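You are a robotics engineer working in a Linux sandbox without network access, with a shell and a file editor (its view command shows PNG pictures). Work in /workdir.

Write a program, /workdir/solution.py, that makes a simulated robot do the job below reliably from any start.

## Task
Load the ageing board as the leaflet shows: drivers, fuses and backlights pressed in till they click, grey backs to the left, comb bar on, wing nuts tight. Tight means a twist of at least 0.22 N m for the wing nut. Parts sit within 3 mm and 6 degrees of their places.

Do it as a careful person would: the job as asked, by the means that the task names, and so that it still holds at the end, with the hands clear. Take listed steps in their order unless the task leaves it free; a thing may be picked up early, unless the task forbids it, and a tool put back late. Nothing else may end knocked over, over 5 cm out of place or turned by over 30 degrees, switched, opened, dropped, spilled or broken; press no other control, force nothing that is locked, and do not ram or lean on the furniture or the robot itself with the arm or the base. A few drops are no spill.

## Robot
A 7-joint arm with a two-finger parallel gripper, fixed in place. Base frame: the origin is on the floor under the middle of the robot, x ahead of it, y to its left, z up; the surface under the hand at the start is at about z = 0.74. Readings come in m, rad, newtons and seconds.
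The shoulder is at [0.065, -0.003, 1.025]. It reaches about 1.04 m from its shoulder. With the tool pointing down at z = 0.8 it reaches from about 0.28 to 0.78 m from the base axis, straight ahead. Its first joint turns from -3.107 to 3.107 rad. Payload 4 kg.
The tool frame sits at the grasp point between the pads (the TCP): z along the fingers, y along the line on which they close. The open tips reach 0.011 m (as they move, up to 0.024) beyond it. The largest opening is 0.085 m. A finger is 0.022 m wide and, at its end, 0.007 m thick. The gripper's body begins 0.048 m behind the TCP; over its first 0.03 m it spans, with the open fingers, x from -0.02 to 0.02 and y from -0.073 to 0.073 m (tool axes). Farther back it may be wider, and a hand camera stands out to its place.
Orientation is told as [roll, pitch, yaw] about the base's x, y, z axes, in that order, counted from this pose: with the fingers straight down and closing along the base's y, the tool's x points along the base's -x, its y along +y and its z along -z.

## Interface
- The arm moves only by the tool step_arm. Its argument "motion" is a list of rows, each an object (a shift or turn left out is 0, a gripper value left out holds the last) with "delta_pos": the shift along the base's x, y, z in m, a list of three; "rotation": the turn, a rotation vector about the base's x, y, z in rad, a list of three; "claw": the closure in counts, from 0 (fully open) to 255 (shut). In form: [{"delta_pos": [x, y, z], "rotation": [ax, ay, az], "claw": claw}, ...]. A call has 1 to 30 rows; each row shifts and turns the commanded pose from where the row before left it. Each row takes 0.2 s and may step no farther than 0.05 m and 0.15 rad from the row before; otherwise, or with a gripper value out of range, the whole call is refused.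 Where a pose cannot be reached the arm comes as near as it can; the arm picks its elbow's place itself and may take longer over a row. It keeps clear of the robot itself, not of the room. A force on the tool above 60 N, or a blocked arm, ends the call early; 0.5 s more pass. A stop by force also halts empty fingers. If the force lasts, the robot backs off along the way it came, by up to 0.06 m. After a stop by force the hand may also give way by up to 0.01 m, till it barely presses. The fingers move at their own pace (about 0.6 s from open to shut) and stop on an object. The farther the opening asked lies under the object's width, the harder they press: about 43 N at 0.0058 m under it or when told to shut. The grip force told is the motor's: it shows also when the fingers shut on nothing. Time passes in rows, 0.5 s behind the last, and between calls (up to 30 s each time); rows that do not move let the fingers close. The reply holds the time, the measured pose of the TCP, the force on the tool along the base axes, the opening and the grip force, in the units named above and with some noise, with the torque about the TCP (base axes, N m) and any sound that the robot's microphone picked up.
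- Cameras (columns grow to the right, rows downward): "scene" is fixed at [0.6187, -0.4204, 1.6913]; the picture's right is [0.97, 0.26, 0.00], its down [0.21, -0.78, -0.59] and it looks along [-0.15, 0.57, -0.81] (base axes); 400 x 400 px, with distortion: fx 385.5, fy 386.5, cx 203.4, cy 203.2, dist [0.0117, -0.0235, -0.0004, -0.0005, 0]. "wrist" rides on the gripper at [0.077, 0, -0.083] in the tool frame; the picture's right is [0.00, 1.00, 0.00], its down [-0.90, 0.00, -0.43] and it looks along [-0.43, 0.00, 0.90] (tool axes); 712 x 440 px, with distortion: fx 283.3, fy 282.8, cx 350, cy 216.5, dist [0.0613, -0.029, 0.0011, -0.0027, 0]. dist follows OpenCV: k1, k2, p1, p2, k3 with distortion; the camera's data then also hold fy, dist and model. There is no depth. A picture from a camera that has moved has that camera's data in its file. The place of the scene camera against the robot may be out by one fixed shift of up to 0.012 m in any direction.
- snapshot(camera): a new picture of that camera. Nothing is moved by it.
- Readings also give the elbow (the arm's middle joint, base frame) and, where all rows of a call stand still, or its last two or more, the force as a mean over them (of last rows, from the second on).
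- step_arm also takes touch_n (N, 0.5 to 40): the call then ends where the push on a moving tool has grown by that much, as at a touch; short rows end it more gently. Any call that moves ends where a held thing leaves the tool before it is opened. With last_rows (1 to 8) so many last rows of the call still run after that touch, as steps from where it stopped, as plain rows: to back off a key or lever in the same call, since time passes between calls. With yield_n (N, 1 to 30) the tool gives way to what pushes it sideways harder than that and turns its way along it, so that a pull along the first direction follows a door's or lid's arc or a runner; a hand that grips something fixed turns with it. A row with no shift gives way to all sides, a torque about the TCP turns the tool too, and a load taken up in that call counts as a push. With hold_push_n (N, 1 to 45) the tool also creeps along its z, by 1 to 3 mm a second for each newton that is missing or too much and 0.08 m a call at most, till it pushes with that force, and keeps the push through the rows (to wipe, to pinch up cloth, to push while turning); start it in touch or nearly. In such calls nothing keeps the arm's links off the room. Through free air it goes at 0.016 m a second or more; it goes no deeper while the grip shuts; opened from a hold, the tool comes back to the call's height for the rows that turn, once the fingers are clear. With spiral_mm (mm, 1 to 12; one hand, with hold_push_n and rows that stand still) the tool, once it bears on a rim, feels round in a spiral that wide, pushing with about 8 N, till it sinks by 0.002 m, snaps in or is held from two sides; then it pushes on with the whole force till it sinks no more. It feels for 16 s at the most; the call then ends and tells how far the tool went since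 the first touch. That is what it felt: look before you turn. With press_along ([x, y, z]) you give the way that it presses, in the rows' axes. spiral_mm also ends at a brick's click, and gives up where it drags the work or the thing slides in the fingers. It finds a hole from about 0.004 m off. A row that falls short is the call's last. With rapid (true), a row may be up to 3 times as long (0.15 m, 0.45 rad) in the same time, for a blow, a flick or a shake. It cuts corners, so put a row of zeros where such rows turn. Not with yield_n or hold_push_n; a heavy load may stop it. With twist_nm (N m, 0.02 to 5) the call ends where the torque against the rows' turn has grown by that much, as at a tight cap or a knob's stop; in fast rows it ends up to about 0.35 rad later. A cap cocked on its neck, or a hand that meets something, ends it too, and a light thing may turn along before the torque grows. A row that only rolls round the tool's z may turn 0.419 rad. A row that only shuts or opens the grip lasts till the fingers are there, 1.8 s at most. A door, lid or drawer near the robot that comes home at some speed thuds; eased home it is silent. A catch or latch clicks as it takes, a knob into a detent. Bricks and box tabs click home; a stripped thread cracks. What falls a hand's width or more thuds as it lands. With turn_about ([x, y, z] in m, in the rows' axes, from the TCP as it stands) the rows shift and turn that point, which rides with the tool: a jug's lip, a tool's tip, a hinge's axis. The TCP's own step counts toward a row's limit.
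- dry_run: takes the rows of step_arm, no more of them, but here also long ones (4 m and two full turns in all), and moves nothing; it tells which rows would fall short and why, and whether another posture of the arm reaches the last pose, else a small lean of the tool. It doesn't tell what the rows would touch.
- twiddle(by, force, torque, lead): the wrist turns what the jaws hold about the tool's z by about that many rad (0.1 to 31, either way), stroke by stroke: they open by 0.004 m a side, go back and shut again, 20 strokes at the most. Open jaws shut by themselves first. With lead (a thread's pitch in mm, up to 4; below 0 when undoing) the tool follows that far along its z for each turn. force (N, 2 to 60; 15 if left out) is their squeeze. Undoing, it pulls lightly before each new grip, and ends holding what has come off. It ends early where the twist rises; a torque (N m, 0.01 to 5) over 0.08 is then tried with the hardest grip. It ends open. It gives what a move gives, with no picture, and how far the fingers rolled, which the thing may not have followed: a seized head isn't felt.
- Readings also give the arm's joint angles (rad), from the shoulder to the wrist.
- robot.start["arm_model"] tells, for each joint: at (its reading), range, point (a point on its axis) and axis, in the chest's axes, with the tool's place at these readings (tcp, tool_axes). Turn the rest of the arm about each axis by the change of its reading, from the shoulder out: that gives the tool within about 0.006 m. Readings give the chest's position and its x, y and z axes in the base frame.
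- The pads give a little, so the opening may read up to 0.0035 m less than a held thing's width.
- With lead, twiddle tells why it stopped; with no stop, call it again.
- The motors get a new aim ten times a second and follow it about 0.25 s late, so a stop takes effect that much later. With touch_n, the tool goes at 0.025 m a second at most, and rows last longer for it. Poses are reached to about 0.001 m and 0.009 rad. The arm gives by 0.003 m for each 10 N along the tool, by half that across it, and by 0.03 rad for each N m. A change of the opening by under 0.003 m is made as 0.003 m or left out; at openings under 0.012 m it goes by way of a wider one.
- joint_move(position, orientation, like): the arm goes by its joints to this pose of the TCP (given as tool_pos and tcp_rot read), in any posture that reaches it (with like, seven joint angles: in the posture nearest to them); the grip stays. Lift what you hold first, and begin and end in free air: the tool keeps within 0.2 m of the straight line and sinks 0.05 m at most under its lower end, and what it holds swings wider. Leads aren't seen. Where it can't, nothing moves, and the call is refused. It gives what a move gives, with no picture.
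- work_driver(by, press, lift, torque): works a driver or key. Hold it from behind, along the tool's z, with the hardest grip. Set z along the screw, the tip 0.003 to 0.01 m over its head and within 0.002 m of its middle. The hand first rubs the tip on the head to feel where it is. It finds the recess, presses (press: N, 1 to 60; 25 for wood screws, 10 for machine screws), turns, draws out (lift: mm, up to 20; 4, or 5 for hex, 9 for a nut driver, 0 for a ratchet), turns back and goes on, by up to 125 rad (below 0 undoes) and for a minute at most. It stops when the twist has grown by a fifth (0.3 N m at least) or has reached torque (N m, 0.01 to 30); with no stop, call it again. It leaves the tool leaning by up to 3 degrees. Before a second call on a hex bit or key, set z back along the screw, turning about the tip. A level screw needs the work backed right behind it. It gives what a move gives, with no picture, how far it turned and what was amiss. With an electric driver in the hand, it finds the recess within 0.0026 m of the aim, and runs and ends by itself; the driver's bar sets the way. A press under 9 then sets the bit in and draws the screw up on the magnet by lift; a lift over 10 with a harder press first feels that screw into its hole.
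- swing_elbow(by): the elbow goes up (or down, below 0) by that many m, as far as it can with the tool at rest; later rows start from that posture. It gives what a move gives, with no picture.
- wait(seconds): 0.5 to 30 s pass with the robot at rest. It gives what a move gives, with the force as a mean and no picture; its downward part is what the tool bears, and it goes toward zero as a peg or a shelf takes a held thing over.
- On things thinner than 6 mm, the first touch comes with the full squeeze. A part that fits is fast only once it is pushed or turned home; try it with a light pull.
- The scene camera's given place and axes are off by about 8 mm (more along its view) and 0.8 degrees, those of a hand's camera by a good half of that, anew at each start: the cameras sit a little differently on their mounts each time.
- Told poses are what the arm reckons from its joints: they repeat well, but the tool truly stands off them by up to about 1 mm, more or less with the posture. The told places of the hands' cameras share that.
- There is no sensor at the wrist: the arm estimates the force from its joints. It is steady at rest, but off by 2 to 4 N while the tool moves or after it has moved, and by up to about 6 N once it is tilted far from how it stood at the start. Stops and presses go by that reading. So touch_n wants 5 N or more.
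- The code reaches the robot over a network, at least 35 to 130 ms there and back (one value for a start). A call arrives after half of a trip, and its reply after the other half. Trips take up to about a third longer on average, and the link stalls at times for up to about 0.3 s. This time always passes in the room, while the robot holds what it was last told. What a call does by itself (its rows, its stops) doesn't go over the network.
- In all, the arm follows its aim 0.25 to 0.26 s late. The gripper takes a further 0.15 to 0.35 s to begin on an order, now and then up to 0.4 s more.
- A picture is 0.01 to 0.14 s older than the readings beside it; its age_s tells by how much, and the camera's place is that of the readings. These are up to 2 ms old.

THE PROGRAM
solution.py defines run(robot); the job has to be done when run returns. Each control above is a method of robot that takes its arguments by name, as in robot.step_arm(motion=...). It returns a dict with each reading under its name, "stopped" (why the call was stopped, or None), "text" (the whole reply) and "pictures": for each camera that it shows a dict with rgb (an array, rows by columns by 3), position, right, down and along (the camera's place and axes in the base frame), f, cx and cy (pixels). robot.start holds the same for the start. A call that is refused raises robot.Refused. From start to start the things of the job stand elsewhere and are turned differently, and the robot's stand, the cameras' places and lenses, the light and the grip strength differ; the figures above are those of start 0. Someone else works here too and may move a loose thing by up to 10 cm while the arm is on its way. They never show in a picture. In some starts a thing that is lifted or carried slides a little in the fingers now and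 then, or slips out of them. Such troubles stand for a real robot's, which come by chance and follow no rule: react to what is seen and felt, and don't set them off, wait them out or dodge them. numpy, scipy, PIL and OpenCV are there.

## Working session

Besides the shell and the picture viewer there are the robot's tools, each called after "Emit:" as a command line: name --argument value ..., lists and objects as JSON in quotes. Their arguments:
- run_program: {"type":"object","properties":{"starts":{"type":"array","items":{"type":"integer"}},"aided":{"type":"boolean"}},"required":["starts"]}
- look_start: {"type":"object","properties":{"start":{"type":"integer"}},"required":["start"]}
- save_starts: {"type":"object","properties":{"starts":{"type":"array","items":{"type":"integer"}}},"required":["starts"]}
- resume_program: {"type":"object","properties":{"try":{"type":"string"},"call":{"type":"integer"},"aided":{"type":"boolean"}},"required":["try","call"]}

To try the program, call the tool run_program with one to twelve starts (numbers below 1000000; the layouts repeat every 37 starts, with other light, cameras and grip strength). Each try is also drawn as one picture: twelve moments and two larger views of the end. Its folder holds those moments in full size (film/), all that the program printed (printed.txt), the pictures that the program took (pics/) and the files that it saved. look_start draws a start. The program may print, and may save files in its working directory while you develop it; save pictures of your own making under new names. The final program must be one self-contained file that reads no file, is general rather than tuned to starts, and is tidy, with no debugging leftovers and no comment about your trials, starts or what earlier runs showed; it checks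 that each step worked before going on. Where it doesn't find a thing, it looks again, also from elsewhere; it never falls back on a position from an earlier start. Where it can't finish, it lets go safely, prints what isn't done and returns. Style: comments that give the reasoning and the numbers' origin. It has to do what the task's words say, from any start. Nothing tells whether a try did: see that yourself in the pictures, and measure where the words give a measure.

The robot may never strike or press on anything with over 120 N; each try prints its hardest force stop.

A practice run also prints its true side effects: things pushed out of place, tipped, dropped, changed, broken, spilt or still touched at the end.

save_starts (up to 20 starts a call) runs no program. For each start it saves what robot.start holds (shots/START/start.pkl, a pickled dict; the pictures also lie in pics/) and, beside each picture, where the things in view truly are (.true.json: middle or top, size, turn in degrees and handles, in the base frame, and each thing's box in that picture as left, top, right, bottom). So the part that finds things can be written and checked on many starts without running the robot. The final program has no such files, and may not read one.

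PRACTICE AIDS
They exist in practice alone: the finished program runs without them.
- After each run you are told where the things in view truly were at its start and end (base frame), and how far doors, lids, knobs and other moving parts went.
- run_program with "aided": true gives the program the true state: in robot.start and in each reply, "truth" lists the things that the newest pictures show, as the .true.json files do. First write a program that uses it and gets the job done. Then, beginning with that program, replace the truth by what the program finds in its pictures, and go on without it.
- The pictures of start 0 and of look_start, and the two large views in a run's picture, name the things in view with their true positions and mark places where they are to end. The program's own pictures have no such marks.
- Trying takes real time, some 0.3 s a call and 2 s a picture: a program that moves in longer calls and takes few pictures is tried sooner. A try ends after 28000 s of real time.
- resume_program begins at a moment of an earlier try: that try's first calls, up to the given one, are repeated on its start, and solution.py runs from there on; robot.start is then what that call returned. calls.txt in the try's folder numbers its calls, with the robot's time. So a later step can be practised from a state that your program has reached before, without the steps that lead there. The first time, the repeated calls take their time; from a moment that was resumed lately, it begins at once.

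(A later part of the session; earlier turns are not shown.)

```bash
cd /workdir && cat src/40_things.py src/70_eyes.py
```

```text
# ---------------------------------------------------------------- the things of the job
# All sizes are in mm, measured in the hand camera's pictures by fitting these same models.
# A fixture's frame lies in the middle of its top, with x to the right and y away from the robot.

COLOURS = ("white", "green", "orange")      # the leaflet's order
ZONES = (-78, 0, 78)
CARD_SOCKETS = [x + dx for x in ZONES for dx in (-26, 0, 26)]
STUDS = (-140, 140)
BOARD_HEIGHT, PLATE_HEIGHT = 21.5, 4        # of the tops over the table
SOCKET_HEIGHT, STUD_HEIGHT = 10, 106
PITCH = 1.25 * MM                           # of the studs' M8 thread


class Fixture:
    """A thing that stays put: its model, the box it stands on, and the boxes of what stands on that."""

    def __init__(self, marks, base, fittings):
        self.model, self.base, self.fittings = Model(marks), Boxes.around(base), Boxes.around(*fittings)


SOCKETS = ([centred(x - 17, -37, 11.3, 3.15, (0, SOCKET_HEIGHT)) for x in ZONES]
           + [centred(x + 19, -37, 10.5, 2.85, (0, SOCKET_HEIGHT)) for x in ZONES]
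           + [centred(x, 23, 4.1, 13.3, (0, SOCKET_HEIGHT)) for x in CARD_SOCKETS])
STRIPES = [centred(x, -9.1, 37, 3.1, (-0.02, 0)) for x in ZONES]
PRINT = centred(0, 0, 150, 60, (-0.02, 0))
BOARD = Fixture([(s, DARK) for s in SOCKETS] + [(PRINT, GREENER)]
                + [(centred(x, -5, 37.25, 50.9, (-0.02, 0)), LINE) for x in ZONES],
                centred(0, 0, 159, 65, (-BOARD_HEIGHT, 0)),
                SOCKETS + [rod(x, 18, (0, STUD_HEIGHT), 4) for x in STUDS]
                + [centred(x, 0, 10, 40, (-BOARD_HEIGHT, -15)) for x in (-166, 166)])      # its feet

PLATE_TOP, RACK_TOP = centred(0, 0, 87.85, 107.3, (-PLATE_HEIGHT, 0)), centred(0, 0, 97.8, 111.8, (-PLATE_HEIGHT, 0))
FUSE_SEATS = [flat_pose(mm(x, -31.6, 3)) for x in (-55, 0, 55)]
TUBE_SEATS = [flat_pose(mm(x, 74.4, 0)) for x in (-40, 40)]
CARD_SEATS = [flat_pose(mm(x, y, 0), 90 * DEG) for x in (65, 0, -65) for y in (-75, 0, 75)]
PLATE = Fixture([(PLATE_TOP, REDDER)], PLATE_TOP,
                [centred(x, y, 11.8, 3.7, (0, 10)) for x in (-55, 0, 55) for y in (18, -30.6)]
                + [rod(x, -77.5, (0, 5), 3.5) for x in (-40, 40)]                           # pegs
                + [rod(x, y, (0, 2), 4) for x in (-80, 80) for y in (-99, 99)])             # screws
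RACK = Fixture([(RACK_TOP, REDDER)], RACK_TOP,
               [seat(centred(0, 0, 22.7, 5.2, (0, 24.5))) for seat in CARD_SEATS]
               + [rod(x, y, (0, 2), 4) for x in (-90, 90) for y in (-104, 104)])

# The leaflet is an A3 panel that leans back by 30 degrees on a flat foot. Its frame lies on the
# table under the middle of its lower edge.
PANEL = Boxes.around(box((-211, 211), (0, 300), (-6, 0))).at(Pose(mm(0, 0, 5), turn(EX * 60 * DEG)))
LEAFLET = Model([(PANEL.corners()[0], PALER)])
LEAFLET_BOXES = PANEL + Boxes.around(box((-211, 211), (0, 200), (0, 6)))


def skin(solids, count):
    """Points spread evenly over the surfaces of convex solids, and the normals there."""
    hulls = [ConvexHull(solid) for solid in solids]
    faces = np.vstack([hull.points[hull.simplices] for hull in hulls])
    areas = np.cumsum(np.linalg.norm(np.cross(faces[:, 1] - faces[:, 0], faces[:, 2] - faces[:, 0]), axis=1))
    k = np.searchsorted(areas, (np.arange(count) + 0.5) / count * areas[-1])
    shares = np.random.default_rng(0).dirichlet((1, 1, 1), count)
    return np.einsum("nk,nki->ni", shares, faces[k]), np.vstack([hull.equations[:, :3] for hull in hulls])[k]


class Kind:
    """A kind of part. Its frame has the origin under its foot, z up as it is fitted, x its long way.

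    body, blade: convex solids. The body has the part's colour; the blade, if any, goes into a socket.
    grips: (axis to close along, width, point to hold, how far the pads may reach past that point).
    spare_grips: more of them, good only for moving the part about.
    rests: the turns from upright (rotation vectors in degrees) in which it can lie on a flat top.
    twins: the number of turns about z that leave it the same.
    slant: how far from its z the hand may point when it is fitted, in degrees.
    play: how far it can lean in its holder, in degrees.
    shiny: whether it is of bare metal, which mirrors its surroundings.
    """

    def __init__(self, name, body, blade, grips, rests, twins, slant, play=0, shiny=False, spare_grips=()):
        self.name, self.slant, self.play, self.shiny, solids = name, slant * DEG, play, shiny, body + blade
        self.clicks, (self.skin, self.normals), self.shell = bool(blade), skin(body, 240), skin(solids, 6000)[0]
        self.model, self.boxes = Model([(s, ANY) for s in solids]), Boxes.around(*solids)
        self.corners = np.vstack(solids)
        self.middle = (self.corners.min(0) + self.corners.max(0)) / 2
        self.radius = np.linalg.norm(self.corners - self.middle, axis=1).max()
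        self.grips, self.spare_grips = ([(axis, width * MM, mm(*point), bite * MM) for axis, width, point, bite in some]
                                        for some in (grips, spare_grips))
        self.rests = [turn(np.multiply(r, DEG)) for r in rests]
        self.lies = self.rests + [np.eye(3)] * ((0, 0, 0) not in rests)       # a holder keeps it upright
        # The half turns that leave the body as it is, though not the blade.
        self.flips = [Pose().turned(axis * np.pi, np.vstack(body).mean(0)) for axis in (0 * UP, EX, EY, UP)]
        self.twins = [flat_pose((0, 0, 0), a) for a in np.arange(twins) * 2 * np.pi / twins]

    def showing(self, normals, to_eye):
        """How much the points of its skin count in a view. Where metal mirrors the table, they hardly do."""
        facing = np.maximum(normals @ to_eye, 0)
        return facing * np.where(self.shiny & (2 * facing * normals[..., 2] < to_eye[2] + 0.1), 0.15, 1)

    def resting(self, R, point):
        """The pose with axes R that has its middle over `point` and its lowest corner level with it."""
        return pose_with(R, self.middle, point - UP * ((self.corners - self.middle) @ R[2]).min())

    def lying(self, point, yaw):
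        """The part at rest over the point, in each way that it can lie and at each turn from `yaw` on."""
        step = 90 if self.radius > 0.03 else 20       # a long part's direction is plain to see
        return [self.resting(turn(UP * (yaw + more * DEG)) @ R, point) for R in self.lies
                for more in range(0, 360 // len(self.twins) if abs(R[2, 2]) > 0.99 else 360, step)]


WING = [(8.1, 2.4), (12.15, 3.3), (18.8, 13.1), (17.6, 20.2), (12.3, 20.2), (6.9, 11.65)]
DRIVER = Kind("driver", [centred(0, 0, 11.8, 6.75, (8.1, 29.8))], [centred(0, 0, 8, 0.6, (0, 8.1))],
              [(EX, 24, (0, 0, 20), 9), (EY, 14, (0, 0, 20), 9), (UP, 30, (0, 0, 15), 6)],
              [(90, 0, 0), (0, 90, 0), (180, 0, 0)], twins=2, slant=60, spare_grips=[(UP, 21.7, (0, 0, 19), 3)])
FUSE = Kind("fuse", [centred(0, 0, 9.5, 2.5, (7, 20))], [centred(0, 0, 7.3, 0.4, (0, 7))],
            [(EY, 5, (0, 0, 15.5), 5.5), (EX, 19, (0, 0, 14.5), 4)],
            [(90, 0, 0), (0, 90, 0), (180, 0, 0)], twins=2, slant=60, play=8)
# A backlight's grey back is on its +y side; its tab is 5 mm off the middle, so it has no twin.
CARD = Kind("backlight", [centred(0, 0, 19, 1.5, (8, 85))], [centred(5, 0, 10, 0.6, (0, 8))],
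            [(EY, 3, (5, 0, 76), 7), (EX, 38, (0, 0, 76), 8)],
            [(90, 0, 0), (-90, 0, 0), (0, 90, 0), (0, -90, 0)], twins=1, slant=75, play=2,
            spare_grips=[(EX, 38, (0, 0, z), 7) for z in (46, 17)]
            + [(EY, 3, (x, 0, z), 5) for x in (-13, 13) for z in (76, 46, 17)])
EITHER_WAY = [Pose(), flat_pose((0, 0, 0), np.pi)]
TUBE = Kind("spacer tube", [rod(0, 0, (0, 82), 9)], [], [(EX, 18, (0, 0, 72), 8)],
            [(0, 0, 0), (90, 0, 0)], twins=12, slant=75, shiny=True,
            spare_grips=[(EX, 18, (0, 0, z), 7) for z in (41, 10)])
BAR = Kind("comb bar", [centred(0, 0, 153, 12, (0, 14))], [], [(EY, 24, (0, 0, 10.5), 3.5)],
           [(0, 0, 0)], twins=2, slant=25)
NUT = Kind("wing nut", [rod(0, 0, (0, 10.4), 8)] + [mm(*[(s * x, y, z) for x, z in WING for y in (-2, 2)])
                                                     for s in (-1, 1)], [],
           [(EX, 37.6, (0, 0, 13.5), 8)],
           [(0, 0, 0), (90, 0, 0), (121.4, 0, 0), (180, 0, 0)], twins=2, slant=3, shiny=True,
           spare_grips=[(EY, 16, (0, 0, 5), 4)])


class Part:
    """One part. Its pose is None while its place is not known, and while it is in the hand."""

    def __init__(self, kind, colour, pose=None):
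        self.kind, self.colour, self.pose = kind, colour, pose
        self.likely = None          # the pose to look for it in first
        self.fitted = False
        self.given_up = 0           # how often
        self.pushed_at = []         # where it lay each time it was pushed
        self.measured = False       # in depth, by several pictures; else its holder gave the pose

    def doubt(self, likely):
        """The part has to be looked for before it is handled again."""
        self.pose, self.likely = None, likely

    def pushes_near(self, point):
        return sum(np.exp(-span(point - other) / 0.012) for other in self.pushed_at)

    @property
    def colours(self):
        return {self.colour, "white"} if self.kind is CARD else {self.colour}      # grey counts as white

    @property
    def seated(self):
        """Whether it stands in a holder or a socket; nothing else keeps a part upright on its blade."""
        return self.kind.clicks and self.pose.tilt < 15 * DEG

    @property
    def middle(self):
        return self.pose(self.kind.middle)


class Slot:
    """A place on the board: the pose of the part that is home there, and the height (mm) of the
    socket or stud at which the part's foot first meets it."""

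    def __init__(self, name, kind, colour, place, mouth, yaw=0.0):
        self.name, self.kind, self.colour = name, kind, colour
        self.pose, self.depth = flat_pose(mm(*place), yaw), (mouth - place[2]) * MM


def leaflet_steps(zone_colours):
    """The slots in the leaflet's order. In each zone the driver is on the left and the fuse on the
    right; a backlight turned by 90 degrees has its grey back to the left."""
    zones = [(colour, ZONES[zone_colours.index(colour)]) for colour in COLOURS]
    ends = list(zip(("left", "right"), STUDS))
    return ([Slot(f"{c} driver", DRIVER, c, (x - 17, -38, 2), SOCKET_HEIGHT) for c, x in zones]
            + [Slot(f"fuse of the {c} zone", FUSE, "purple", (x + 19, -38, 3), SOCKET_HEIGHT) for c, x in zones]
            + [Slot(f"{c} backlight {k + 1}", CARD, c, (x + 26 * (k - 1), 18, 2), SOCKET_HEIGHT, 90 * DEG)
               for c, x in zones for k in range(3)]
            + [Slot(f"{end} spacer tube", TUBE, "white", (x, 18, 0), STUD_HEIGHT) for end, x in ends]
            + [Slot("comb bar", BAR, "blue", (0, 18, 82), STUD_HEIGHT)]
            + [Slot(f"{end} wing nut", NUT, "white", (x, 18, 96), STUD_HEIGHT) for end, x in ends])


# ---------------------------------------------------------------- looking

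class Eyes:
    """Takes pictures with the hand camera, and finds and measures things in them."""

    # Sight lines in the tool frame that pass the open fingers: one for a single picture, and three
    # that are 35 to 45 degrees apart for measuring in depth.
    AHEAD = [unit([-0.2, 0, 1])]
    TRIPLE = [unit([-0.1, 0.45, 1]), unit([-0.6, 0, 1]), unit([-0.1, -0.45, 1])]
    # Points to look at (board frame) that cover the table as far as the arm reaches.
    SURVEY = [(-0.3, -0.12), (-0.5, 0), (-0.25, 0.1), (0, 0.1), (0, -0.12), (0.22, -0.12), (0.22, 0.12),
              (0.42, 0.12), (0.42, -0.12)]

    def __init__(self, mover):
        self.mover, self.arm, self.bench = mover, mover.arm, mover.bench
        self.mount, self.gain = Pose(), np.ones(3)

    def shoot(self):
        """A picture, balanced by the table top: exposure and colour cast change between pictures."""
        picture = self.arm.robot.snapshot(camera="wrist")["pictures"]["wrist"]
        colours = np.asarray(picture["rgb"], float)[::3, ::3, :3].reshape(-1, 3)
        r, g, b = (colours * self.gain).T
        teal = (g > 1.5 * r) & (b > 0.72 * g) & (b < 1.1 * g) & (g > 25)
        if teal.mean() > 0.04:
            self.gain = TABLE_COLOUR / np.median(colours[teal], axis=0)
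        return View(picture, hand_boxes(self.arm.width)[IN_VIEW].at(self.arm.pose), self.gain, self.mount)

    def viewpoints(self, point, lines, heights, sides=(0, 40, -40, 80, -80, 120, -120),
                   leans=(15, 25, 35, 45, 5, -10), part=None):
        """Poses, all turned alike, from which the camera sees the point along each of the lines.
        Poses with something else in the way are taken only if there are no others."""
        obstacles, hand = self.bench.obstacles(margin=0).grown(12 * MM), hand_boxes(FULL_OPEN)
        screens = self.bench.known(part).grown(6 * MM) if self.bench.leaflet else Boxes.around()
        screens = screens[screens.p[:, 2] + screens.extent()[:, 2] > point[2] + 0.04].planes()
        for hidden, height, side, lean in itertools.product((0, 1, 3), heights, sides, leans):
            R = hand_axes(heading(bearing(point) + side * DEG), lean * DEG)
            eyes = [point + sight * height / sight[2] for sight in lines @ R.T]
            poses = [pose_with(R, CAMERA, eye) for eye in eyes]
            if (sum(blocked(eye, point[None], screens)[0] for eye in eyes) <= hidden
                    and all(self.mover.possible(pose, hand, obstacles) for pose in poses)):
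                return poses
        return []

    def look(self, point, lines, heights, **options):
        views = []
        for pose in self.viewpoints(point, lines, heights, **options):
            with contextlib.suppress(Trouble):      # the other pictures may do
                self.mover.go(pose, FULL_OPEN)
                views.append(self.shoot())
        return views

    def scan(self, height, shift=(0, 0)):
        """Pictures from all over the table."""
        return [view for x, y in self.SURVEY for view in
                self.look(self.bench.board([x + shift[0], y + shift[1], -0.02]), self.AHEAD, [height, 0.42])]

    def map_table(self, views):
        self.bench.map_specks(views, flat_pose(self.bench.board.p, bearing(self.bench.board.x)), 0.7, 0.4)

    def feel_board(self):
        """Pictures can hardly tell a lower board from a camera that sits lower on the hand, so the
        board's height is taken from a light touch on a bare part of it."""
        bench = self.bench
        rise = self.mover.touch(bench.board @ flat_pose(mm(0, -15, 0)), 6 * MM)
        self.mover.rise()
        if abs(rise) < 5 * MM:
            bench.board = bench.board.raised(rise)
        return abs(rise) < 5 * MM

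    def survey(self):
        """Finds the fixtures, calibrates the camera on the board, and maps the loose things."""
        arm, bench = self.arm, self.bench
        arm.move(arm.aim.raised(max(0, bench.table + 0.4 - arm.aim.p[2])), opening=FULL_OPEN)
        high, = self.viewpoints(np.array([0.55, 0.1, bench.table]), self.AHEAD, [0.55])
        arm.joint_move(high, arm.kinematics.angles(high.p, high.R))
        views = [self.shoot()]
        others = [(0.5, -0.3), (0.35, 0.45), (0.6, 0.2)]
        while not bench.find_board(views[-1:]):
            if not others:
                raise Trouble("the board was not found")
            views += self.look(np.array([*others.pop(), bench.table]), self.AHEAD, [0.5])
        views += self.scan(0.42)
        if not bench.find_surroundings(views):
            bench.leaflet = None
            views += self.scan(0.48, (-0.1, 0.05))
            if not bench.find_surroundings(views):
                raise Trouble("the parts' holders were not found")
        bench.take_stock(views)
        # The camera's seat shows only between views in which the hand is turned very differently.
        for side, leans in ((-90, (45, 35, 25)), (-90, (-10, 0)), (0, (20,)), (90, (-10, 0)), (90, (45, 35, 25))):
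            sides = [(bearing(bench.board.y) - bearing(bench.board.p)) / DEG + side]
            views += self.look(bench.board.p, self.AHEAD, [0.22, 0.26, 0.3], sides=sides, leans=leans)
        self.mount = bench.calibrate(views, 5)
        bench.take_stock(views)
        if self.feel_board():
            self.mount = bench.calibrate(views, 0.02)
        bench.find_rim(views)
        bench.fit_surroundings(views, (8, 5, 3, 2))
        bench.take_stock(views)
        self.map_table(views)

    # Loose parts.

    def match(self, views, images, part, guesses, heap=()):
        """Fits the part's model from each guess, and narrows the guesses down. Returns the best pose
        and its score: the share of its outline that lies on edges, less what the evidence in
        `images` speaks against it, and less a little for specks of the heap that it leaves unexplained."""
        kind, screens = part.kind, self.bench.known(part)
        screens = screens.near(guesses[0].p, 0.2)

        def judged(guess, shift, swing, reaches, wary=False):
            pose, score = fit_pose(views, kind.model, guess, shift, swing, reaches, kind.middle,
                                   screens=screens, spacing=max(3, 60 * kind.radius), wary=wary)
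            score -= 0.2 * np.mean([not view.sees(view.pixels(pose([kind.middle])))[0] for view in views])
            # The true pose has a support of 0 (a nut, with its hole) to 1; edges of other things give -0.3 or less.
            score -= np.interp(self.bench.support(views, images, part, pose), (-0.5, -0.1, 0.5), (0.5, 0.1, 0))
            if len(heap):
                score -= 0.5 * (1 - kind.boxes.at(pose).grown(5 * MM).holds(heap + 7 * MM * UP).mean())
            return score, pose

        for keep, *freedom in ((10, (5, 5, 2), (4, 4, 8), (9, 5)), (3, (2, 2, 2), (6, 6, 5), (5, 4, 3)),
                               (1, (1, 1, 1), (3, 3, 3), (3, 2))):
            fits = sorted((judged(guess, *freedom) for guess in guesses), key=lambda f: -f[0])[:keep]
            guesses = [pose for _, pose in fits]
        score, pose = fits[0]
        if kind is TUBE and pose.tilt > 20 * DEG:       # it is round, so its x may as well be level
            pose = pose.turned(turn_onto(pose.x, level(np.cross(UP, pose.z))), pose.p)
        if kind.clicks:
            # Only the blade tells which way round the part is. Where that is hidden, it is as it was before.
            stayed = part.likely and np.linalg.norm(pose(kind.middle) - part.likely(kind.middle)) < 0.01
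            _, pose = max((judged(pose @ flip, (0.3, 0.3, 0.3), (0.5, 0.5, 0.5), (3, 2), True) for flip in kind.flips),
                          key=lambda f: f[0] + (0.01 * (f[1].R * part.likely.R).sum() if stayed else 0))
        # That a part lies flat tells its height and tilt better than the pictures do.
        if flat := self.bench.laid_flat(kind, pose):
            flat_score, flat = judged(flat, (1.5, 1.5, 0.05), (0.05, 0.05, 2), (4, 3, 2))
            if flat_score > score - 0.1:
                return max(score, flat_score), flat
        return score, pose

    def sightings(self, views, part, point):
        """What the views may show at the point, as (score, pose, part); the quickest tests come first."""
        bench, size = self.bench, part.kind.radius + 0.1
        images = functools.cache(lambda some: [bench.evidence(view, some) for view in views])
        bench.map_specks(views, flat_pose(point), size, size)
        if part.likely and span(part.likely(part.kind.middle) - point) < 0.01:
            yaws = range(0, 180, 15) if part.kind is NUT else [0]       # a nut may have turned on its stud
            yield *self.match(views, images(part), part, [part.likely @ Pose(R=turn(UP * a * DEG)) for a in yaws]), part
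        # Any of the missing parts, lying flat on a heap of specks of its colour.
        for other in {(p.kind, p.colour): p for p in [*bench.parts, part] if p.pose is None}.values():
            for heap in [h for h in bench.heaps(other) if span(h.mean(0) - point) < other.kind.radius + 0.01][:1]:
                long_way = bearing(np.linalg.eigh(np.cov(heap[:, :2].T))[1][:, 1])
                guesses = other.kind.lying(bench.under(heap.mean(0)), long_way)
                yield *self.match(views, images(other), other, guesses, heap), other
        # The part itself, further off or propped up on something.
        for spots in bench.glimpses(views, images(part), part, point)[:3]:
            guesses = bench.tumbled(views, images(part), part.kind, spots)[:100]
            flat = part.kind.lying(bench.under(guesses[0](part.kind.middle)), bearing(guesses[0].z))
            yield *self.match(views, images(part), part, flat + guesses), part

    def examine(self, part, point, side=0):
        """Looks closely at a point where the part may be, and enters whichever missing part is there.
        The right model mostly scores over 0.7 and a wrong one under 0.5; a doubtful case gets a
        second look from another side."""
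        heights, views = np.array([0.17, 0.21, 0.26, 0.32]) + max(0, part.kind.radius - 0.09), []
        for more, enough in ((0, 0.7), (70, 0.58)):
            sides = sorted(range(-120, 121, 40), key=lambda s: abs(wrap((s - side - more) * DEG)))
            views += self.look(point, self.TRIPLE, heights, sides=sides, part=part)
            best = (0, None, None)
            for score, pose, other in self.sightings(views, part, point) if views else ():
                if other.kind is not DRIVER or lamp_colour(colour_at(views, pose([DRIVER.middle]))) == other.colour:
                    best = max(best, (score, other, pose), key=lambda sighting: sighting[0])
                if best[0] > 0.8:
                    break
            score, other, pose = best
            if score > enough:
                return self.bench.enter(other, pose)
            if score < 0.35:
                break
            point = pose(other.kind.middle)

    def leads(self, part, tried):
        """Points at which the part may be, the best first: where it is likely to be, then the heaps of
        specks of its colour. A heap counts for less if it is far from there, if it has been looked at
        before, or if it is on the board, where most are glare."""
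        likely, worths = part.likely(part.kind.middle) if part.likely else None, {}
        for heap in self.bench.heaps(part):
            point = heap.mean(0) + 7 * MM * UP
            worths[np.log(min(len(heap), 2000 * part.kind.radius)) - 2 * (point[2] > self.bench.table + 0.02)
                   - (0 if likely is None else 10 * span(point - likely))
                   - 2 * sum(span(point - other) < 0.03 for other in tried)] = point
        return [likely] * bool(part.likely) + [worths[worth] for worth in sorted(worths, reverse=True)]

    def find(self, part):
        """Follows the leads to a part; then it maps the whole table again, from nearer and from other
        places, and follows them from other sides."""
        tried = []
        for height, shift, side in ((None, None, 0), (0.36, (0.03, 0.03), -70), (0.28, (-0.06, -0.03), 70),
                                    (0.28, (0.1, 0.08), -30)):
            if part.pose is None and height:
                self.map_table(self.scan(height, shift))
            first = len(tried)
            while part.pose is None and len(tried) < first + 4:
                points = [p for p in self.leads(part, tried) if all(span(p - t) > 0.015 for t in tried[first:])]
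                if not points:
                    break
                tried.append(points[0])
                self.examine(part, points[0], side)
        return part.pose is not None

    # Measuring from one picture.

    def refit(self, view, part):
        """The part's pose and the share of its outline that the view bears out. One picture tells
        little about depth and tilt, so these are held to what is known; only in its holder may a
        part lean either way on its foot."""
        pivot, axes, swing, leans = part.kind.middle, np.eye(3), (0.3, 0.3, 0.7), (0,)
        if part.kind.play and not part.measured:
            pivot, axes, swing, leans = np.zeros(3), part.pose.R, (part.kind.play / 2, 0.1, 1), (0, -1, 1)
        return max((fit_pose([view], part.kind.model, part.pose @ Pose(R=turn(EX * lean * part.kind.play * DEG)),
                             (1.5, 1.5, 0.4), swing, (8, 5, 3, 2), pivot, axes, screens=self.bench.known(part))
                    for lean in leans), key=lambda f: f[1])

    def confirm(self, part):
        """Whether a part that has just been let go is seen in its pose: from here, or on a closer look."""
        pose, part.measured = part.pose, True
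        if self.refit(self.shoot(), part)[1] > 0.4:
            return True
        part.doubt(pose)
        return self.find(part) and np.linalg.norm(part.middle - pose(part.kind.middle)) < 3 * MM

    def board_near(self, view, slot, load):
        """The board's pose as it looks from here. This takes out the arm's own error, which is up
        to 1 mm and changes with its posture."""
        bench = self.bench
        pose, share = fit_pose([view], BOARD.model, bench.board, (1, 1, 0.5), (0.05, 0.05, 0.15), (5, 3, 2),
                               slot.pose.p * [1, 1, 0], screens=load + bench.placed(), spacing=5)
        return pose if share > 0.4 else bench.board

    def in_hand(self, view, kind, held, first, pressed=False):
        """The held part's pose in the tool frame. It can have slid down between the pads at any time
        since it was taken with the tool at `first`. Only a press can also have pushed it up, or turned
        it between them. The greater the change, the better it has to fit the picture."""
        if kind is BAR:     # its ends are out of view, and its sides alone tell nothing new
            return held
        tool = self.arm.pose
        ups = [rising(tool), tool.R @ first.R.T @ rising(first)]
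        ups = [*ups, unit(sum(ups))] if ups[0] @ ups[1] < 0.9 else ups[:1]
        slides = [(0, UP)] + list(itertools.product((3, 6, 9), ups)) + [(-3, ups[0]), (-6, ups[0])] * pressed
        pads, fits = tool([0, 0, tip_reach(self.arm.width) - 5 * MM]), [(0.3, tool @ held)]
        # Beside the dark pads an edge can seem 1 px off, which in depth would make 5 mm. So the fit
        # hardly moves the part along the line of sight, and near misses count as hits.
        sight = unit(pads - view.pose.p)
        axes = np.column_stack([np.cross(tool.y, sight), tool.y, sight])
        for (slid, up), turned in itertools.product(slides, (0, -7, 7, -14, 14) if pressed else (0,)):
            guess = (tool @ held).shifted(-slid * MM * up).turned(tool.y * turned * DEG, pads)
            pose, share = fit_pose([view], kind.model, guess, (0.8, 0.3, 0.3), (0.4, 2 if turned else 0.8, 0.3),
                                   (4, 3, 3), guess.inv()(pads), axes, tolerance=1.8)
            share -= (0.04 + 0.1 * (up @ sight) ** 16 + 0.01 * abs(slid)) * (slid != 0)
            fits.append((share - (0.15 + 0.005 * abs(turned)) * (turned != 0), pose))
        pose = max(fits, key=lambda f: f[0])[1]
        if kind is CARD:        # in the hand nothing hides its tab, which tells which way round it is
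            shares = [fit_pose([view], kind.model, pose @ flip, (0.1,) * 3, (0.1,) * 3, (2,), wary=True)[1]
                      for flip in kind.flips]
            if max(shares) > max(shares[0] + 0.06, 0.7):
                pose = pose @ kind.flips[np.argmax(shares)]
        return tool.inv() @ pose
```

```bash
cd /workdir && cat exp/dbg.py exp/juggle.py exp/_j.py exp/nutstat.py sm.py ev.sh
```

```text
# ---- development logging (not part of the final program)
import pickle, time, traceback
np.set_printoptions(suppress=True, precision=2, linewidth=200)
_F=open('log.txt','w'); LOG=[]; _N=[0]; _T0=time.process_time(); JOB=[None]
def note(*a):
    _F.write(' '.join(map(str,a))+'\n'); _F.flush()
def pp(P): return 'None' if P is None else '%s %s'%(np.round(P.p*1e3,1),np.round(Rotation.from_matrix(P.R).as_euler('ZYX',degrees=True),1))
import warnings; warnings.filterwarnings('ignore',message='Gimbal')
def _st(o):
    if isinstance(o,Pose): return ('Pose',o.p,o.R)
    return o
_call=Arm.call
def _dbg(self,name,**a):
    s=_call(self,name,**a); r=self.reply; _N[0]+=1
    if name=='swing_elbow': note('    #%d swing q=%s'%(_N[0],self.joints)); return s
    known=('mean force','time_s','tool_pos','tcp_rot','contact_force','wrist_torque','width','grasp_force','joint angles','elbow','chest','joints allow')
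    extra=[l[:200] for l in r['text'].split('\n') if not l.startswith(known+('stops so far',))]
    extra=[('touch' if 'changed by as much as was asked' in l else l) for l in extra]
    e=(self.pose.p-self.aim.p)*1e3; er=turn_between(self.aim.R,self.pose.R)/DEG
    note('    #%d %s%s t=%.0f p=%s e=%s er=%s F=%s Tz=%s w=%.1f'%(_N[0],len(a['motion']) if 'motion' in a else name,{k:v for k,v in a.items() if k not in('motion','position','orientation','like','press_along')} or '',r['time_s'],np.round(np.array(r['tool_pos'])*1e3,1),e.round(1),er.round(1),self.force,r['wrist_torque'][2],r['width']*1e3),extra or '')
    return s
Arm.call=_dbg
class _Rob:
    def __init__(s,r): s._r=r
    def __getattr__(s,k): return getattr(s._r,k)
    def snapshot(s,**k):
        r=s._r.snapshot(**k); _N[0]+=1; s.truth=r.get('truth'); return r
_shoot=Eyes.shoot
def _sh(self):
    v=_shoot(self); v.n=_N[0]; v.truth=self.arm.robot.truth
    b=self.bench; j=JOB[0]
    LOG.append(dict(n=v.n,gain=self.gain,mount=_st(self.mount),tool=_st(self.arm.pose),width=self.arm.width,truth=v.truth,q=self.arm.reply['joint angles'],
        fix=[_st(x) for x in (b.board,b.plate,b.rack,b.leaflet)],table=b.table,rim=b.rim and b.rim.points[b.rim.vertices],zones=b.zone_colours,specks=(b.specks.astype('f4'),b.speck_colours.astype('i1')),
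        parts=[(p.kind.name,p.colour,_st(p.pose),p.fitted) for p in b.parts],held=(j.part.kind.name,_st(j.held)) if j.part else None))
    note('    #%d picture'%v.n)
    return v
Eyes.shoot=_sh
WORD={'driver':'driver','fuse':'fuse','backlight':'backlight','spacer tube':'tube','comb bar':'comb','wing nut':'nut'}
def vs(view,kind,pose):
    ts=[t for t in (view.truth or []) if WORD[kind.name] in t['name']]
    if not ts or pose is None: return ''
    t=min(ts,key=lambda t:np.linalg.norm(np.array(t['centre'])-pose(kind.middle)))
    return 'TRUTH %s d=%s tilt %s/%.0f yaw %s'%(t['name'][IN_VIEW],((np.array(t['centre'])-pose(kind.middle))*1e3).round(1),t['tilt'],pose.tilt/DEG,t['yaw'])
def _wrap(cls,name,after=None,before=None):
    f=getattr(cls,name)
    def g(*a,**k):
        if before: note(before(*a,**k))
        t=time.process_time()
        try: r=f(*a,**k)
        except Trouble as e:
            note('  !! %s.%s: %r'%(cls.__name__,name,e)); raise
        if after: note(after(r,*a,**k),'(%.1fs)'%(time.process_time()-t))
        return r
    setattr(cls,name,g)
_wrap(Bench,'calibrate',lambda r,s,v,h:'CAL mount %s board %s'%(pp(r),pp(s.board)))
_wrap(Eyes,'survey',lambda r,s:'SURVEY %s specks %d cards %s'%([pp(s.bench.board.inv()@x) for x in (s.bench.plate,s.bench.rack,s.bench.leaflet)],len(s.bench.specks),[p.colour[0]+('' if p.pose.y@s.bench.board.x<0 else '!') for p in s.bench.parts if p.kind is CARD]))
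_wrap(Eyes,'match',lambda r,s,v,im,p,g,h=():'  match #%d %s %s g=%d n=%d score %.2f %s %s'%(v[0].n,p.colour,p.kind.name,len(g),len(h),r[0],pp(r[1]),vs(v[-1],p.kind,r[1])))
_wrap(Eyes,'examine',before=lambda s,p,pt,*a,**k:'  examine for %s %s at %s'%(p.colour,p.kind.name,(pt*1e3).round()))
_wrap(Eyes,'refit',lambda r,s,v,p,*a,**k:'  refit #%d %s share %.2f moved %s rot %s %s'%(v.n,p.kind.name,r[1],((r[0](p.kind.middle)-p.middle)*1e3).round(1),(turn_between(p.pose.R,r[0].R)/DEG).round(1),vs(v,p.kind,r[0])))
_wrap(Eyes,'board_near',lambda r,s,v,slot,l:'  board_near #%d d=%s'%(v.n,(((r@slot.pose).p-(s.bench.board@slot.pose).p)*1e3).round(1)))
_wrap(Eyes,'in_hand',lambda r,s,v,k,h,f,pr=False:'  in_hand #%d foot d(tool)=%s rot %s share %s %s'%(v.n,((r.p-h.p)*1e3).round(1),(turn_between(h.R,r.R)/DEG).round(1),'%.2f/%.2f'%(_SH[0],max(_SH)) if _SH else '',vs(v,k,s.arm.pose@r)),before=lambda *a:_SH.clear() or '    #in')
_SH=[]; _fp=fit_pose
def fit_pose(*a,**k):
    r=_fp(*a,**k); _SH.append(r[1]); return r
def _plan(r,s,ch):
    if r is None: return '  plan NONE %s'%pp(s.part.pose)
    g,end=r; ish=np.allclose(end.p,s.home.p); a=s.part.pose@g.hand; b=end@g.hand
    return '  plan %s w=%.0f/%.0f d=%.1f yaw %.0f lean %.0f roll %.0f -> %s yaw %.0f lean %.0f at %s tilt %.0f'%(s.kind.name,g.width*1e3,g.opening*1e3,g.depth*1e3,wrap(stance(a)[0]-bearing(a.p))/DEG,stance(a)[1]/DEG,np.arcsin(a.y[2])/DEG,'HOME' if ish else 'stage',wrap(stance(b)[0]-bearing(b.p))/DEG,stance(b)[1]/DEG,(end.p*1e3).round(),end.tilt/DEG)
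_wrap(Planner,'plan',_plan)
_wrap(Job,'load',before=lambda s,slot:'== %s'%slot.name)
_wrap(Job,'pick'); _wrap(Job,'insert'); _wrap(Job,'secure'); _wrap(Mover,'go')
_wrap(Job,'line_up',lambda r,s,*a:'  line_up tool home %s'%(r.p*1e3).round(1))
for _m in ('plug','slide_on','start_thread'): _wrap(Job,_m,lambda r,s,tool,slot:'  seat %s %s d=%s'%(slot.name,r,((s.arm.pose.p-tool.p)*1e3).round(1)))
_init=Job.__init__
def _ji(self,robot):
    _init(self,_Rob(robot)); JOB[0]=self
Job.__init__=_ji
_run=run
def run(robot):
    try: _run(robot)
    except Exception:
        note(traceback.format_exc()); print(traceback.format_exc()[-200:])
    note('END cpu %.0f'%(time.process_time()-_T0))
    pickle.dump(LOG,open('log.pkl','wb'))
_wrap(Eyes,'feel_board',lambda r,s:'FEEL %s %.1f'%(r,s.bench.board.p[2]*1e3))
_wrap(Job,'recover',lambda r,s,p:'  recovered likely %s'%pp(p.likely))
_wrap(Job,'set_down')
_wrap(Job,'tighten',lambda r,s:'  tighten %s'%r)
_wrap(Job,'push_home',lambda r,s,p:'  push_home %s'%s.clicked())
_wrap(Job,'load',lambda r,s,slot:'  loaded' if r else 'FAILED %s'%slot.name)
_wrap(Planner,'shove',lambda r,s:'  drag '+str(r and (pp(r[0]),(r[1]*1e3).round())))
_wrap(Job,'shove'); _wrap(Planner,'topple',lambda r,s:'  topple '+str((pp(r[0]),(r[1]*1e3).round())) if r else '    #no')
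_wrap(Bench,'enter',lambda r,s,p,pose:'  ENTER %s %s %s'%(p.colour,p.kind.name,pp(pose)))
_wrap(Arm,'push',lambda r,s,f:'  push %d F=%s %s'%(f,s.force,'CLICK' if 'snap' in s.sounds else ''))
_print=print
def print(*a):
    note('PRINT',*a)
    if not a[0].startswith('At the'): _print(*a)
_wrap(Mover,'touch',lambda r,s,*a:'  touch %.1f'%(r*1e3))
_wrap(Mover,'unwind',before=lambda s:'  UNWIND %s'%s.arm.joints)
_wrap(Job,'sink',lambda r,s,tool,*a:'  sink %s d=%s'%(r,((s.arm.pose.p-tool.p)*1e3).round(1)))
def _tb(name):
    f=getattr(Job,name)
    def g(s):
        try: return f(s)
        except Trouble: raise
        except Exception: note('CRASH',traceback.format_exc()); raise
    setattr(Job,name,g)
for _m in ('work','put_back','withdraw'): _tb(_m)
_wrap(Planner,'blocker',lambda r,s:'  blocker %s'%(r and pp(r.pose)))
_wrap(Job,'put_aside',lambda r,s,t:'  put_aside %s %s'%(r,pp(t.pose)))
# juggle harness: instead of inserting, drop the part somewhere, and fetch it again
JUG=globals().get('JUG',[(NUT,9),(FUSE,6),(CARD,6),(TUBE,2),(DRIVER,3)])
_rng=np.random.default_rng(int(time.time()*1000)%100000)
class _Dropped(Exception): pass
def _ins(self,slot,home):
    b,arm=self.bench,self.arm; part=self.part
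    for _ in range(200):
        p=b.board(mm(_rng.uniform(-300,300),_rng.uniform(-150,110),0))
        if b.inland(p[None])[0]<0.1 or not 0.4<span(p)<0.8 or (b.height_under(p[None])[0]>b.table and _rng.random()<NEAR): continue
        R=hand_axes(heading(bearing(p)+_rng.uniform(-1.6,1.6)),_rng.uniform(-35,55)*DEG)
        tool=Pose(b.under(p)+UP*(_rng.uniform(0.06,0.11)+part.kind.radius),R)
        if self.mover.possible(tool,hand_boxes(0.06)+part.kind.boxes.at(self.held),b.obstacles(margin=0.015)): break
    self.carry(tool@self.held)
    d=heading(_rng.uniform(0,6.3))*0.004
    arm.rows([{'delta_pos':d.tolist(),'claw':arm.claw(max(arm.width+8*MM,14*MM))}]+[{'delta_pos':d.tolist()}]*2+[arm.STILL]*2)
    note('  DROP j at %s'%((arm.pose@self.held).p*1e3).round())
    self.recover(part); raise _Dropped()
NEAR=0.85
Job.insert=_ins
def _work(self):
    self.eyes.survey(); slots=leaflet_steps(self.bench.zone_colours); self.undone=[s.name for s in slots]
    for part in self.bench.parts:
        if part.pose is None: self.eyes.find(part)
    for kind,count in JUG:
        slot=[s for s in slots if s.kind is kind][1]; fails=0
        spare=[p for p in self.bench.parts if (p.kind,p.colour)==(kind,slot.colour)]
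        for p in spare[1:]: p.given_up=1
        for k in range(count):
            try: fails+=not self.load(slot)
            except _Dropped: pass
            if fails>1: break
        for p in spare:
            if p.pose is None: self.eyes.find(p)
    self.undone=[]
Job.work=_work
JUG=[(NUT,10)]
import sys,re,glob,collections,pickle,numpy as np
rows=collections.defaultdict(list)
for pat in sys.argv[1:]:
  for d in sorted(glob.glob('/workdir/runs/%s*'%pat)):
    L=open(d+'/log.txt').read().split('\n'); LOG={e['n']:e for e in pickle.load(open(d+'/log.pkl','rb'))}
    for i,l in enumerate(L):
        m=re.match(r'  plan wing nut w=(\d+)/\d+ d=(\S+) yaw \S+ lean (\S+) roll (\S+) -> (\w+) yaw \S+ lean (\S+) at .* tilt (\d+)',l)
        if not m: continue
        res='?'; e=None
        for k in L[i+1:]:
            r=re.match(r'  refit #(\d+)',k)
            if r: e=LOG[int(r[1])]
            if k.startswith('  DROP'): res='h'; break
            if k.startswith('  !!'): res='slip' if 'left the' in k else 'GRIP' if 'not in the fingers' in k else 'other'; break
            if k.startswith('  in_hand'): res='ok'; break
            if k.startswith(('  drag','  plan')): break
        if not e: continue
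        T=e['tool']; P=min((p[2] for p in e['parts'] if p[0]=='wing nut' and p[2]),key=lambda p:np.linalg.norm(p[1]-T[1]))
        tilt=np.degrees(np.arccos(P[2][2,2])); roll=abs(np.degrees(np.arcsin(P[2][2,0])))
        z=P[2].T@T[2][:,2]; ang=np.degrees(np.arccos(-z[2]))   # hand's angle from the nut's axis
        rows[(m[1],int(round(tilt/30)*30),roll>8)].append((round(ang),float(m[2]),res,d[-12:].split('/')[-1].replace('_start','s')+':%d'%e['n']))
for k in sorted(rows):
    v=rows[k]; print(k,collections.Counter(r[2] for r in v))
    if k[1]>0: print('    ',' '.join('%d/%.1f%s'%(r[0],r[1],'' if r[2] in('ok','h') else ':'+r[2]) for r in sorted(v)))
import sys,re,glob
# sm.py run...: one line for each slot that had a trouble
for pat in sys.argv[1:]:
  for d in sorted(glob.glob('/workdir/runs/%s*'%pat)):
    t=open(d+'/log.txt').read(); last=re.findall(r' t=(\d+)',t)
    print('##',d.split('/')[-1],'t',last[-1],'unwinds',t.count('UNWIND'),'forcestops',t.count('passed its limit'),'Traceback'*('Traceback' in t))
    for sec in t.split('\n== ')[1:]:
        L=sec.split('\n'); ev=[]; n=None; n0=None; best=None
        for l in L[1:]:
            m=re.match(r'    #(\d+)',l)
            if m: n=m[1]; n0=n0 or n; continue
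            if l.startswith('  DROP'): ev.append('DROP'+l.split()[1][0])
            elif l.startswith('  !!'):
                x=re.sub(r".*Trouble\(.",'',l); x=re.sub(r'a move was stopped: (stopped in row \d+: )?|; the comm.*|.\)$','',x)
                x='slip' if 'left the tool' in x and 'harness' not in x else None if 'harness' in x else '!'+re.sub(r'the (\w+ )?(driver|fuse( of the \w+ zone)?|backlight( \d)?|wing nut|spacer tube|comb bar) ?','',x)[:26]
                if x and (not ev or ev[-1].split('#')[0]!=x): ev.append(x+'#'+str(n))
            elif l.startswith('  drag'): ev.append('noshove' if 'None' in l else 'SHOVE')
            elif l.startswith('  topple'): ev.append('TOPPLE')
            elif l.startswith('  examine'): ev.append('x')
            elif l.startswith('  match'):
                m=re.search(r'score (\S+) \[(.*?)\] \[(.*?)\]',l); s=float(m[1])
                if s>0.3 and ev and (ev[-1]=='x' or ev[-1][0]=='x' and s>float(ev[-1][1:4])): ev[-1]='x%3.0f'%(s*100) if 0 else 'x%.2f'%s
            elif l.startswith('  plan'):
                m=re.search(r'w=(\d+)/\d+ d=(\S+) yaw \S+ lean (\S+) roll (\S+) -> (\w+) yaw \S+ lean (\S+)',l)
                ev.append('(w%s d%s %s%s>%s%s)'%(m[1],m[2],m[3],'' if abs(int(m[4]))<5 else 'r'+m[4],m[6],m[5][0]) if m else 'NOPLAN')
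            elif l.startswith('  seat') and ' False ' in l: ev.append('miss')
            elif l.startswith('  push_home'): ev.append('push'+l.split()[1][0])
            elif l.startswith('FAILED'): ev.append('FAILED')
        if any(e[0] in '!mpFNsS' for e in ev) or sum(e[0]=='x' for e in ev)>1+sum(e[0]=='(' for e in ev):
            out=[]
            for e in ev:
                if len(out)<22: out.append(e)
            print('  %s #%s:'%(L[0].replace('backlight','card').replace('of the ',''),n0),' '.join(out) ,'...'+ev[-1] if len(ev)>22 else '')
#!/bin/sh
# ev.sh run from-pattern [width]: events only
sed -n "/$2/,\$p" /workdir/runs/$1/log.txt | grep -v "^    #" | sed 's/ ([0-9].[0-9]s)//; s/  */ /g' | cut -c1-${3:-170}
```

```bash
cd /workdir && python exp/nutstat.py 025 '02[7-9]' '03[1-3]' 2>&1 | cut -c1-900; python sm.py 032 033 | cut -c1-420
```

```text
('16', 0, np.False_) Counter({'h': 1})
('37', 90, np.True_) Counter({'ok': 38, 'GRIP': 17, 'slip': 2, 'other': 1})
     49/2.3 49/2.4:slip 50/2.3:GRIP 50/2.4:GRIP 50/2.5:GRIP 50/2.5:slip 50/2.8:GRIP 55/2.7:GRIP 60/2.7:GRIP 85/2.8:GRIP 85/2.8:GRIP 85/3.5 86/3.2:GRIP 88/3.7 89/3.7 89/3.9 89/4.0 90/3.0 90/3.1 90/3.3 90/3.3 90/3.3 90/3.3 90/3.4 90/3.4 90/3.4 90/3.5 90/3.5 90/3.5 90/3.5:other 90/3.6:GRIP 90/3.6:GRIP 90/3.6 90/3.6 90/3.6 90/3.6 90/3.7:GRIP 90/3.7:GRIP 90/3.7 90/3.7 90/3.7 90/3.7 90/3.7 90/3.8 90/3.8 90/3.8 90/3.9 90/4.0 91/3.2 91/3.3 91/3.4:GRIP 91/3.4 91/3.4 91/3.4 94/2.5:GRIP 94/2.8:GRIP 94/3.0 96/2.6:GRIP
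('38', 0, np.False_) Counter({'h': 32, 'ok': 22, 'other': 2, 'slip': 1})
('38', 60, np.True_) Counter({'ok': 1})
     37/1.6
('38', 90, np.False_) Counter({'ok': 24, 'GRIP': 5, 'slip': 2, 'h': 1, 'other': 1})
     35/4.8 50/6.5 50/6.5 50/6.5 50/6.5 50/6.5 50/6.5 55/6.1 55/6.1:other 55/6.2 60/5.5 64/3.4 65/6.0 65/6.0 70/3.3:slip 70/5.0 70/5.3 70/7.2 70/7.2 75/3.4:GRIP 75/7.6 80/3.6:GRIP 80/3.6 80/3.6:slip 80/8.1 85/3.8:GRIP 85/3.8 90/2.8 90/9.4:GRIP 90/9.4 95/5.8 100/1.9:GRIP 120/6.6
('38', 90, np.True_) Counter({'GRIP': 1})
     90/1.6:GRIP
('38', 120, np.False_) Counter({'ok': 33, 'slip': 5})
     62/4.3:slip 66/4.0 66/4.4 66/4.5 81/3.8 81/4.0 81/4.1 81/4.2 81/4.3 81/4.4:slip 82/3.4:slip 82/4.1 82/4.1 82/4.2 82/4.4 82/4.5 86/3.2 86/3.5 111/5.3 116/5.8 116/5.8:slip 117/5.5 117/5.6 117/6.0 117/6.1 117/6.1 117/6.3 121/6.2 121/6.3 121/6.7 126/5.2 127/5.4 127/5.7:slip 127/6.1 128/4.8 129/2.6 130/2.6 132/5.0
## 032_start114 t 1562 unwinds 0 forcestops 0 
## 032_start118 t 1798 unwinds 0 forcestops 0 
  green driver #168: (w24 d10.8 -5>-5s) slip#176 x0.88 (w24 d10.9 -0>0s) x0.91 (w24 d9.0 60>-30H) 
  left wing nut #593: NOPLAN SHOVE x0.77 TOPPLE x0.78 TOPPLE x0.84 (w37 d3.4 -0>64s) !is not in the fingers as i#637 x0.81 (w38 d5.7 -5>-5s) slip#657 x0.73 (w38 d10.7 -0>-0H) 
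## 032_start120 t 2561 unwinds 0 forcestops 0 
  left wing nut #566: (w38 d6.5 40>-35s) x0.82 (w38 d5.0 -0>-0H) !is not on its stud#612 x0.57 x0.55 x x x0.53 x x x0.31 x0.51 x x x0.44 x0.55 x x0.49 x FAILED 
  right wing nut #842: (w38 d3.6 -10>52s) slip#849 x0.88 TOPPLE x0.81 TOPPLE x0.86 (w37 d3.9 -0>-0s) x0.88 TOPPLE x0.86 TOPPLE x0.85 (w37 d3.7 0>62s) x0.87 (w38 d10.7 -0>-0H) 
  left wing nut #1056: x0.53 x0.52 x0.48 x0.43 x0.47 x x x0.43 x0.47 x0.33 x0.36 x x0.55 x x x0.32 FAILED 
## 032_start121 t 1766 unwinds 0 forcestops 0 
  left wing nut #581: (w38 d1.9 10>-21s) !is not in the fingers as i#587 x0.80 NOPLAN SHOVE x0.78 (w38 d3.5 -35>58s) x0.81 (w38 d10.7 -0>-0H) 
## 032_start125 t 873 unwinds 0 forcestops 0 
  white driver #87: NOPLAN SHOVE x0.99 NOPLAN noshove x1.00 NOPLAN noshove x1.00 NOPLAN noshove x1.00 NOPLAN noshove x1.00 NOPLAN noshove x1.00 noshove NOPLAN noshove x1.00 ...FAILED
  white driver #305: x1.00 NOPLAN noshove x0.99 NOPLAN noshove x1.00 NOPLAN noshove x1.00 NOPLAN noshove x0.99 NOPLAN noshove x1.00 noshove NOPLAN noshove x0.97 NOPLAN noshove ...FAILED
## 032_start127 t 1678 unwinds 0 forcestops 0 
  green driver #166: (w24 d10.8 -5>-5s) slip#175 x0.91 (w24 d10.7 5>5s) x0.93 (w24 d7.4 60>-30H) 
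## 032_start129 t 1031 unwinds 0 forcestops 0 
  green driver #169: (w24 d10.9 -5>-5s) x0.91 (w24 d10.7 5>5s) x0.95 (w24 d9.4 65>-25H) slip#233 x0.40 x0.38 x0.78 NOPLAN SHOVE x0.85 (w22 d4.7 0>0s) x0.95 (w24 d9.4 65>-25H) 
  orange driver #326: NOPLAN SHOVE x0.97 NOPLAN SHOVE x0.95 NOPLAN SHOVE x0.94 NOPLAN noshove x0.97 NOPLAN noshove x0.96 NOPLAN noshove x0.96 NOPLAN noshove x0.96 NOPLAN ...FAILED
  orange driver #421: x0.96 NOPLAN noshove x0.97 NOPLAN noshove x0.94 NOPLAN noshove x0.95 NOPLAN noshove x0.98 NOPLAN noshove x0.96 noshove NOPLAN noshove x0.96 NOPLAN noshove ...FAILED
## 032_start132 t 1858 unwinds 0 forcestops 0 
  white driver #88: (w30 d4.8 30>30s) x0.96 (w30 d4.5 50>-40s) x0.95 (w14 d11.0 -0>-0s) x0.94 (w14 d11.0 50>-40H) slip#176 x0.90 (w30 d4.7 -25>65s) x0.99 (w14 d11.0 15>15s) x0.91 (w14 d11.0 50>-40H) 
## 033_start120 t 1598 unwinds 0 forcestops 0 
  orange card 3 #476: (w3 d10.9 0>-0H) slip#482 x0.94 (w38 d9.9 -10>-6H) 
## 033_start124 t 216 unwinds 0 forcestops 0 Traceback
  white driver #98: NOPLAN (w30 d5.6 10>10s) (w18 d11.0 10>10H) x0.75 
## 033_start125 t 1690 unwinds 0 forcestops 0 
  white driver #87: NOPLAN (w30 d4.2 55>-35s) (w18 d10.7 15>15H) x0.73 (w30 d4.2 55>-35s) x0.93 (w14 d11.0 -40>50H) 
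## 033_start129 t 1919 unwinds 0 forcestops 0 
  orange driver #227: NOPLAN NOPLAN NOPLAN NOPLAN SHOVE x0.85 (w30 d5.0 20>20s) x0.94 (w24 d9.4 65>-25H) 
  green card 1 #420: (w3 d10.9 0>-0H) slip#426 x0.92 (w3 d11.0 -5>-5H) 
  orange card 1 #501: (w3 d10.9 0>-0H) slip#506 x0.90 (w3 d10.9 -5>-5H) 
  orange card 2 #537: (w3 d10.9 0>-0H) slip#543 x0.96 (w3 d10.9 -5>-5H) 
  right wing nut #772: (w38 d3.6 -10>52s) !is not in the fingers as i#779 x0.81 TOPPLE x0.77 (w38 d3.4 -15>47s) !is not in the fingers as i#805 x0.79 TOPPLE x0.77 (w38 d3.3 20>-42s) slip#839 x0.77 TOPPLE x0.83 TOPPLE x0.80 (w37 d2.8 -5>58s) !is not in the fingers as i#880 x0.85 TOPPLE x0.76 ...(w38 d9.1 -0>-0H)
```

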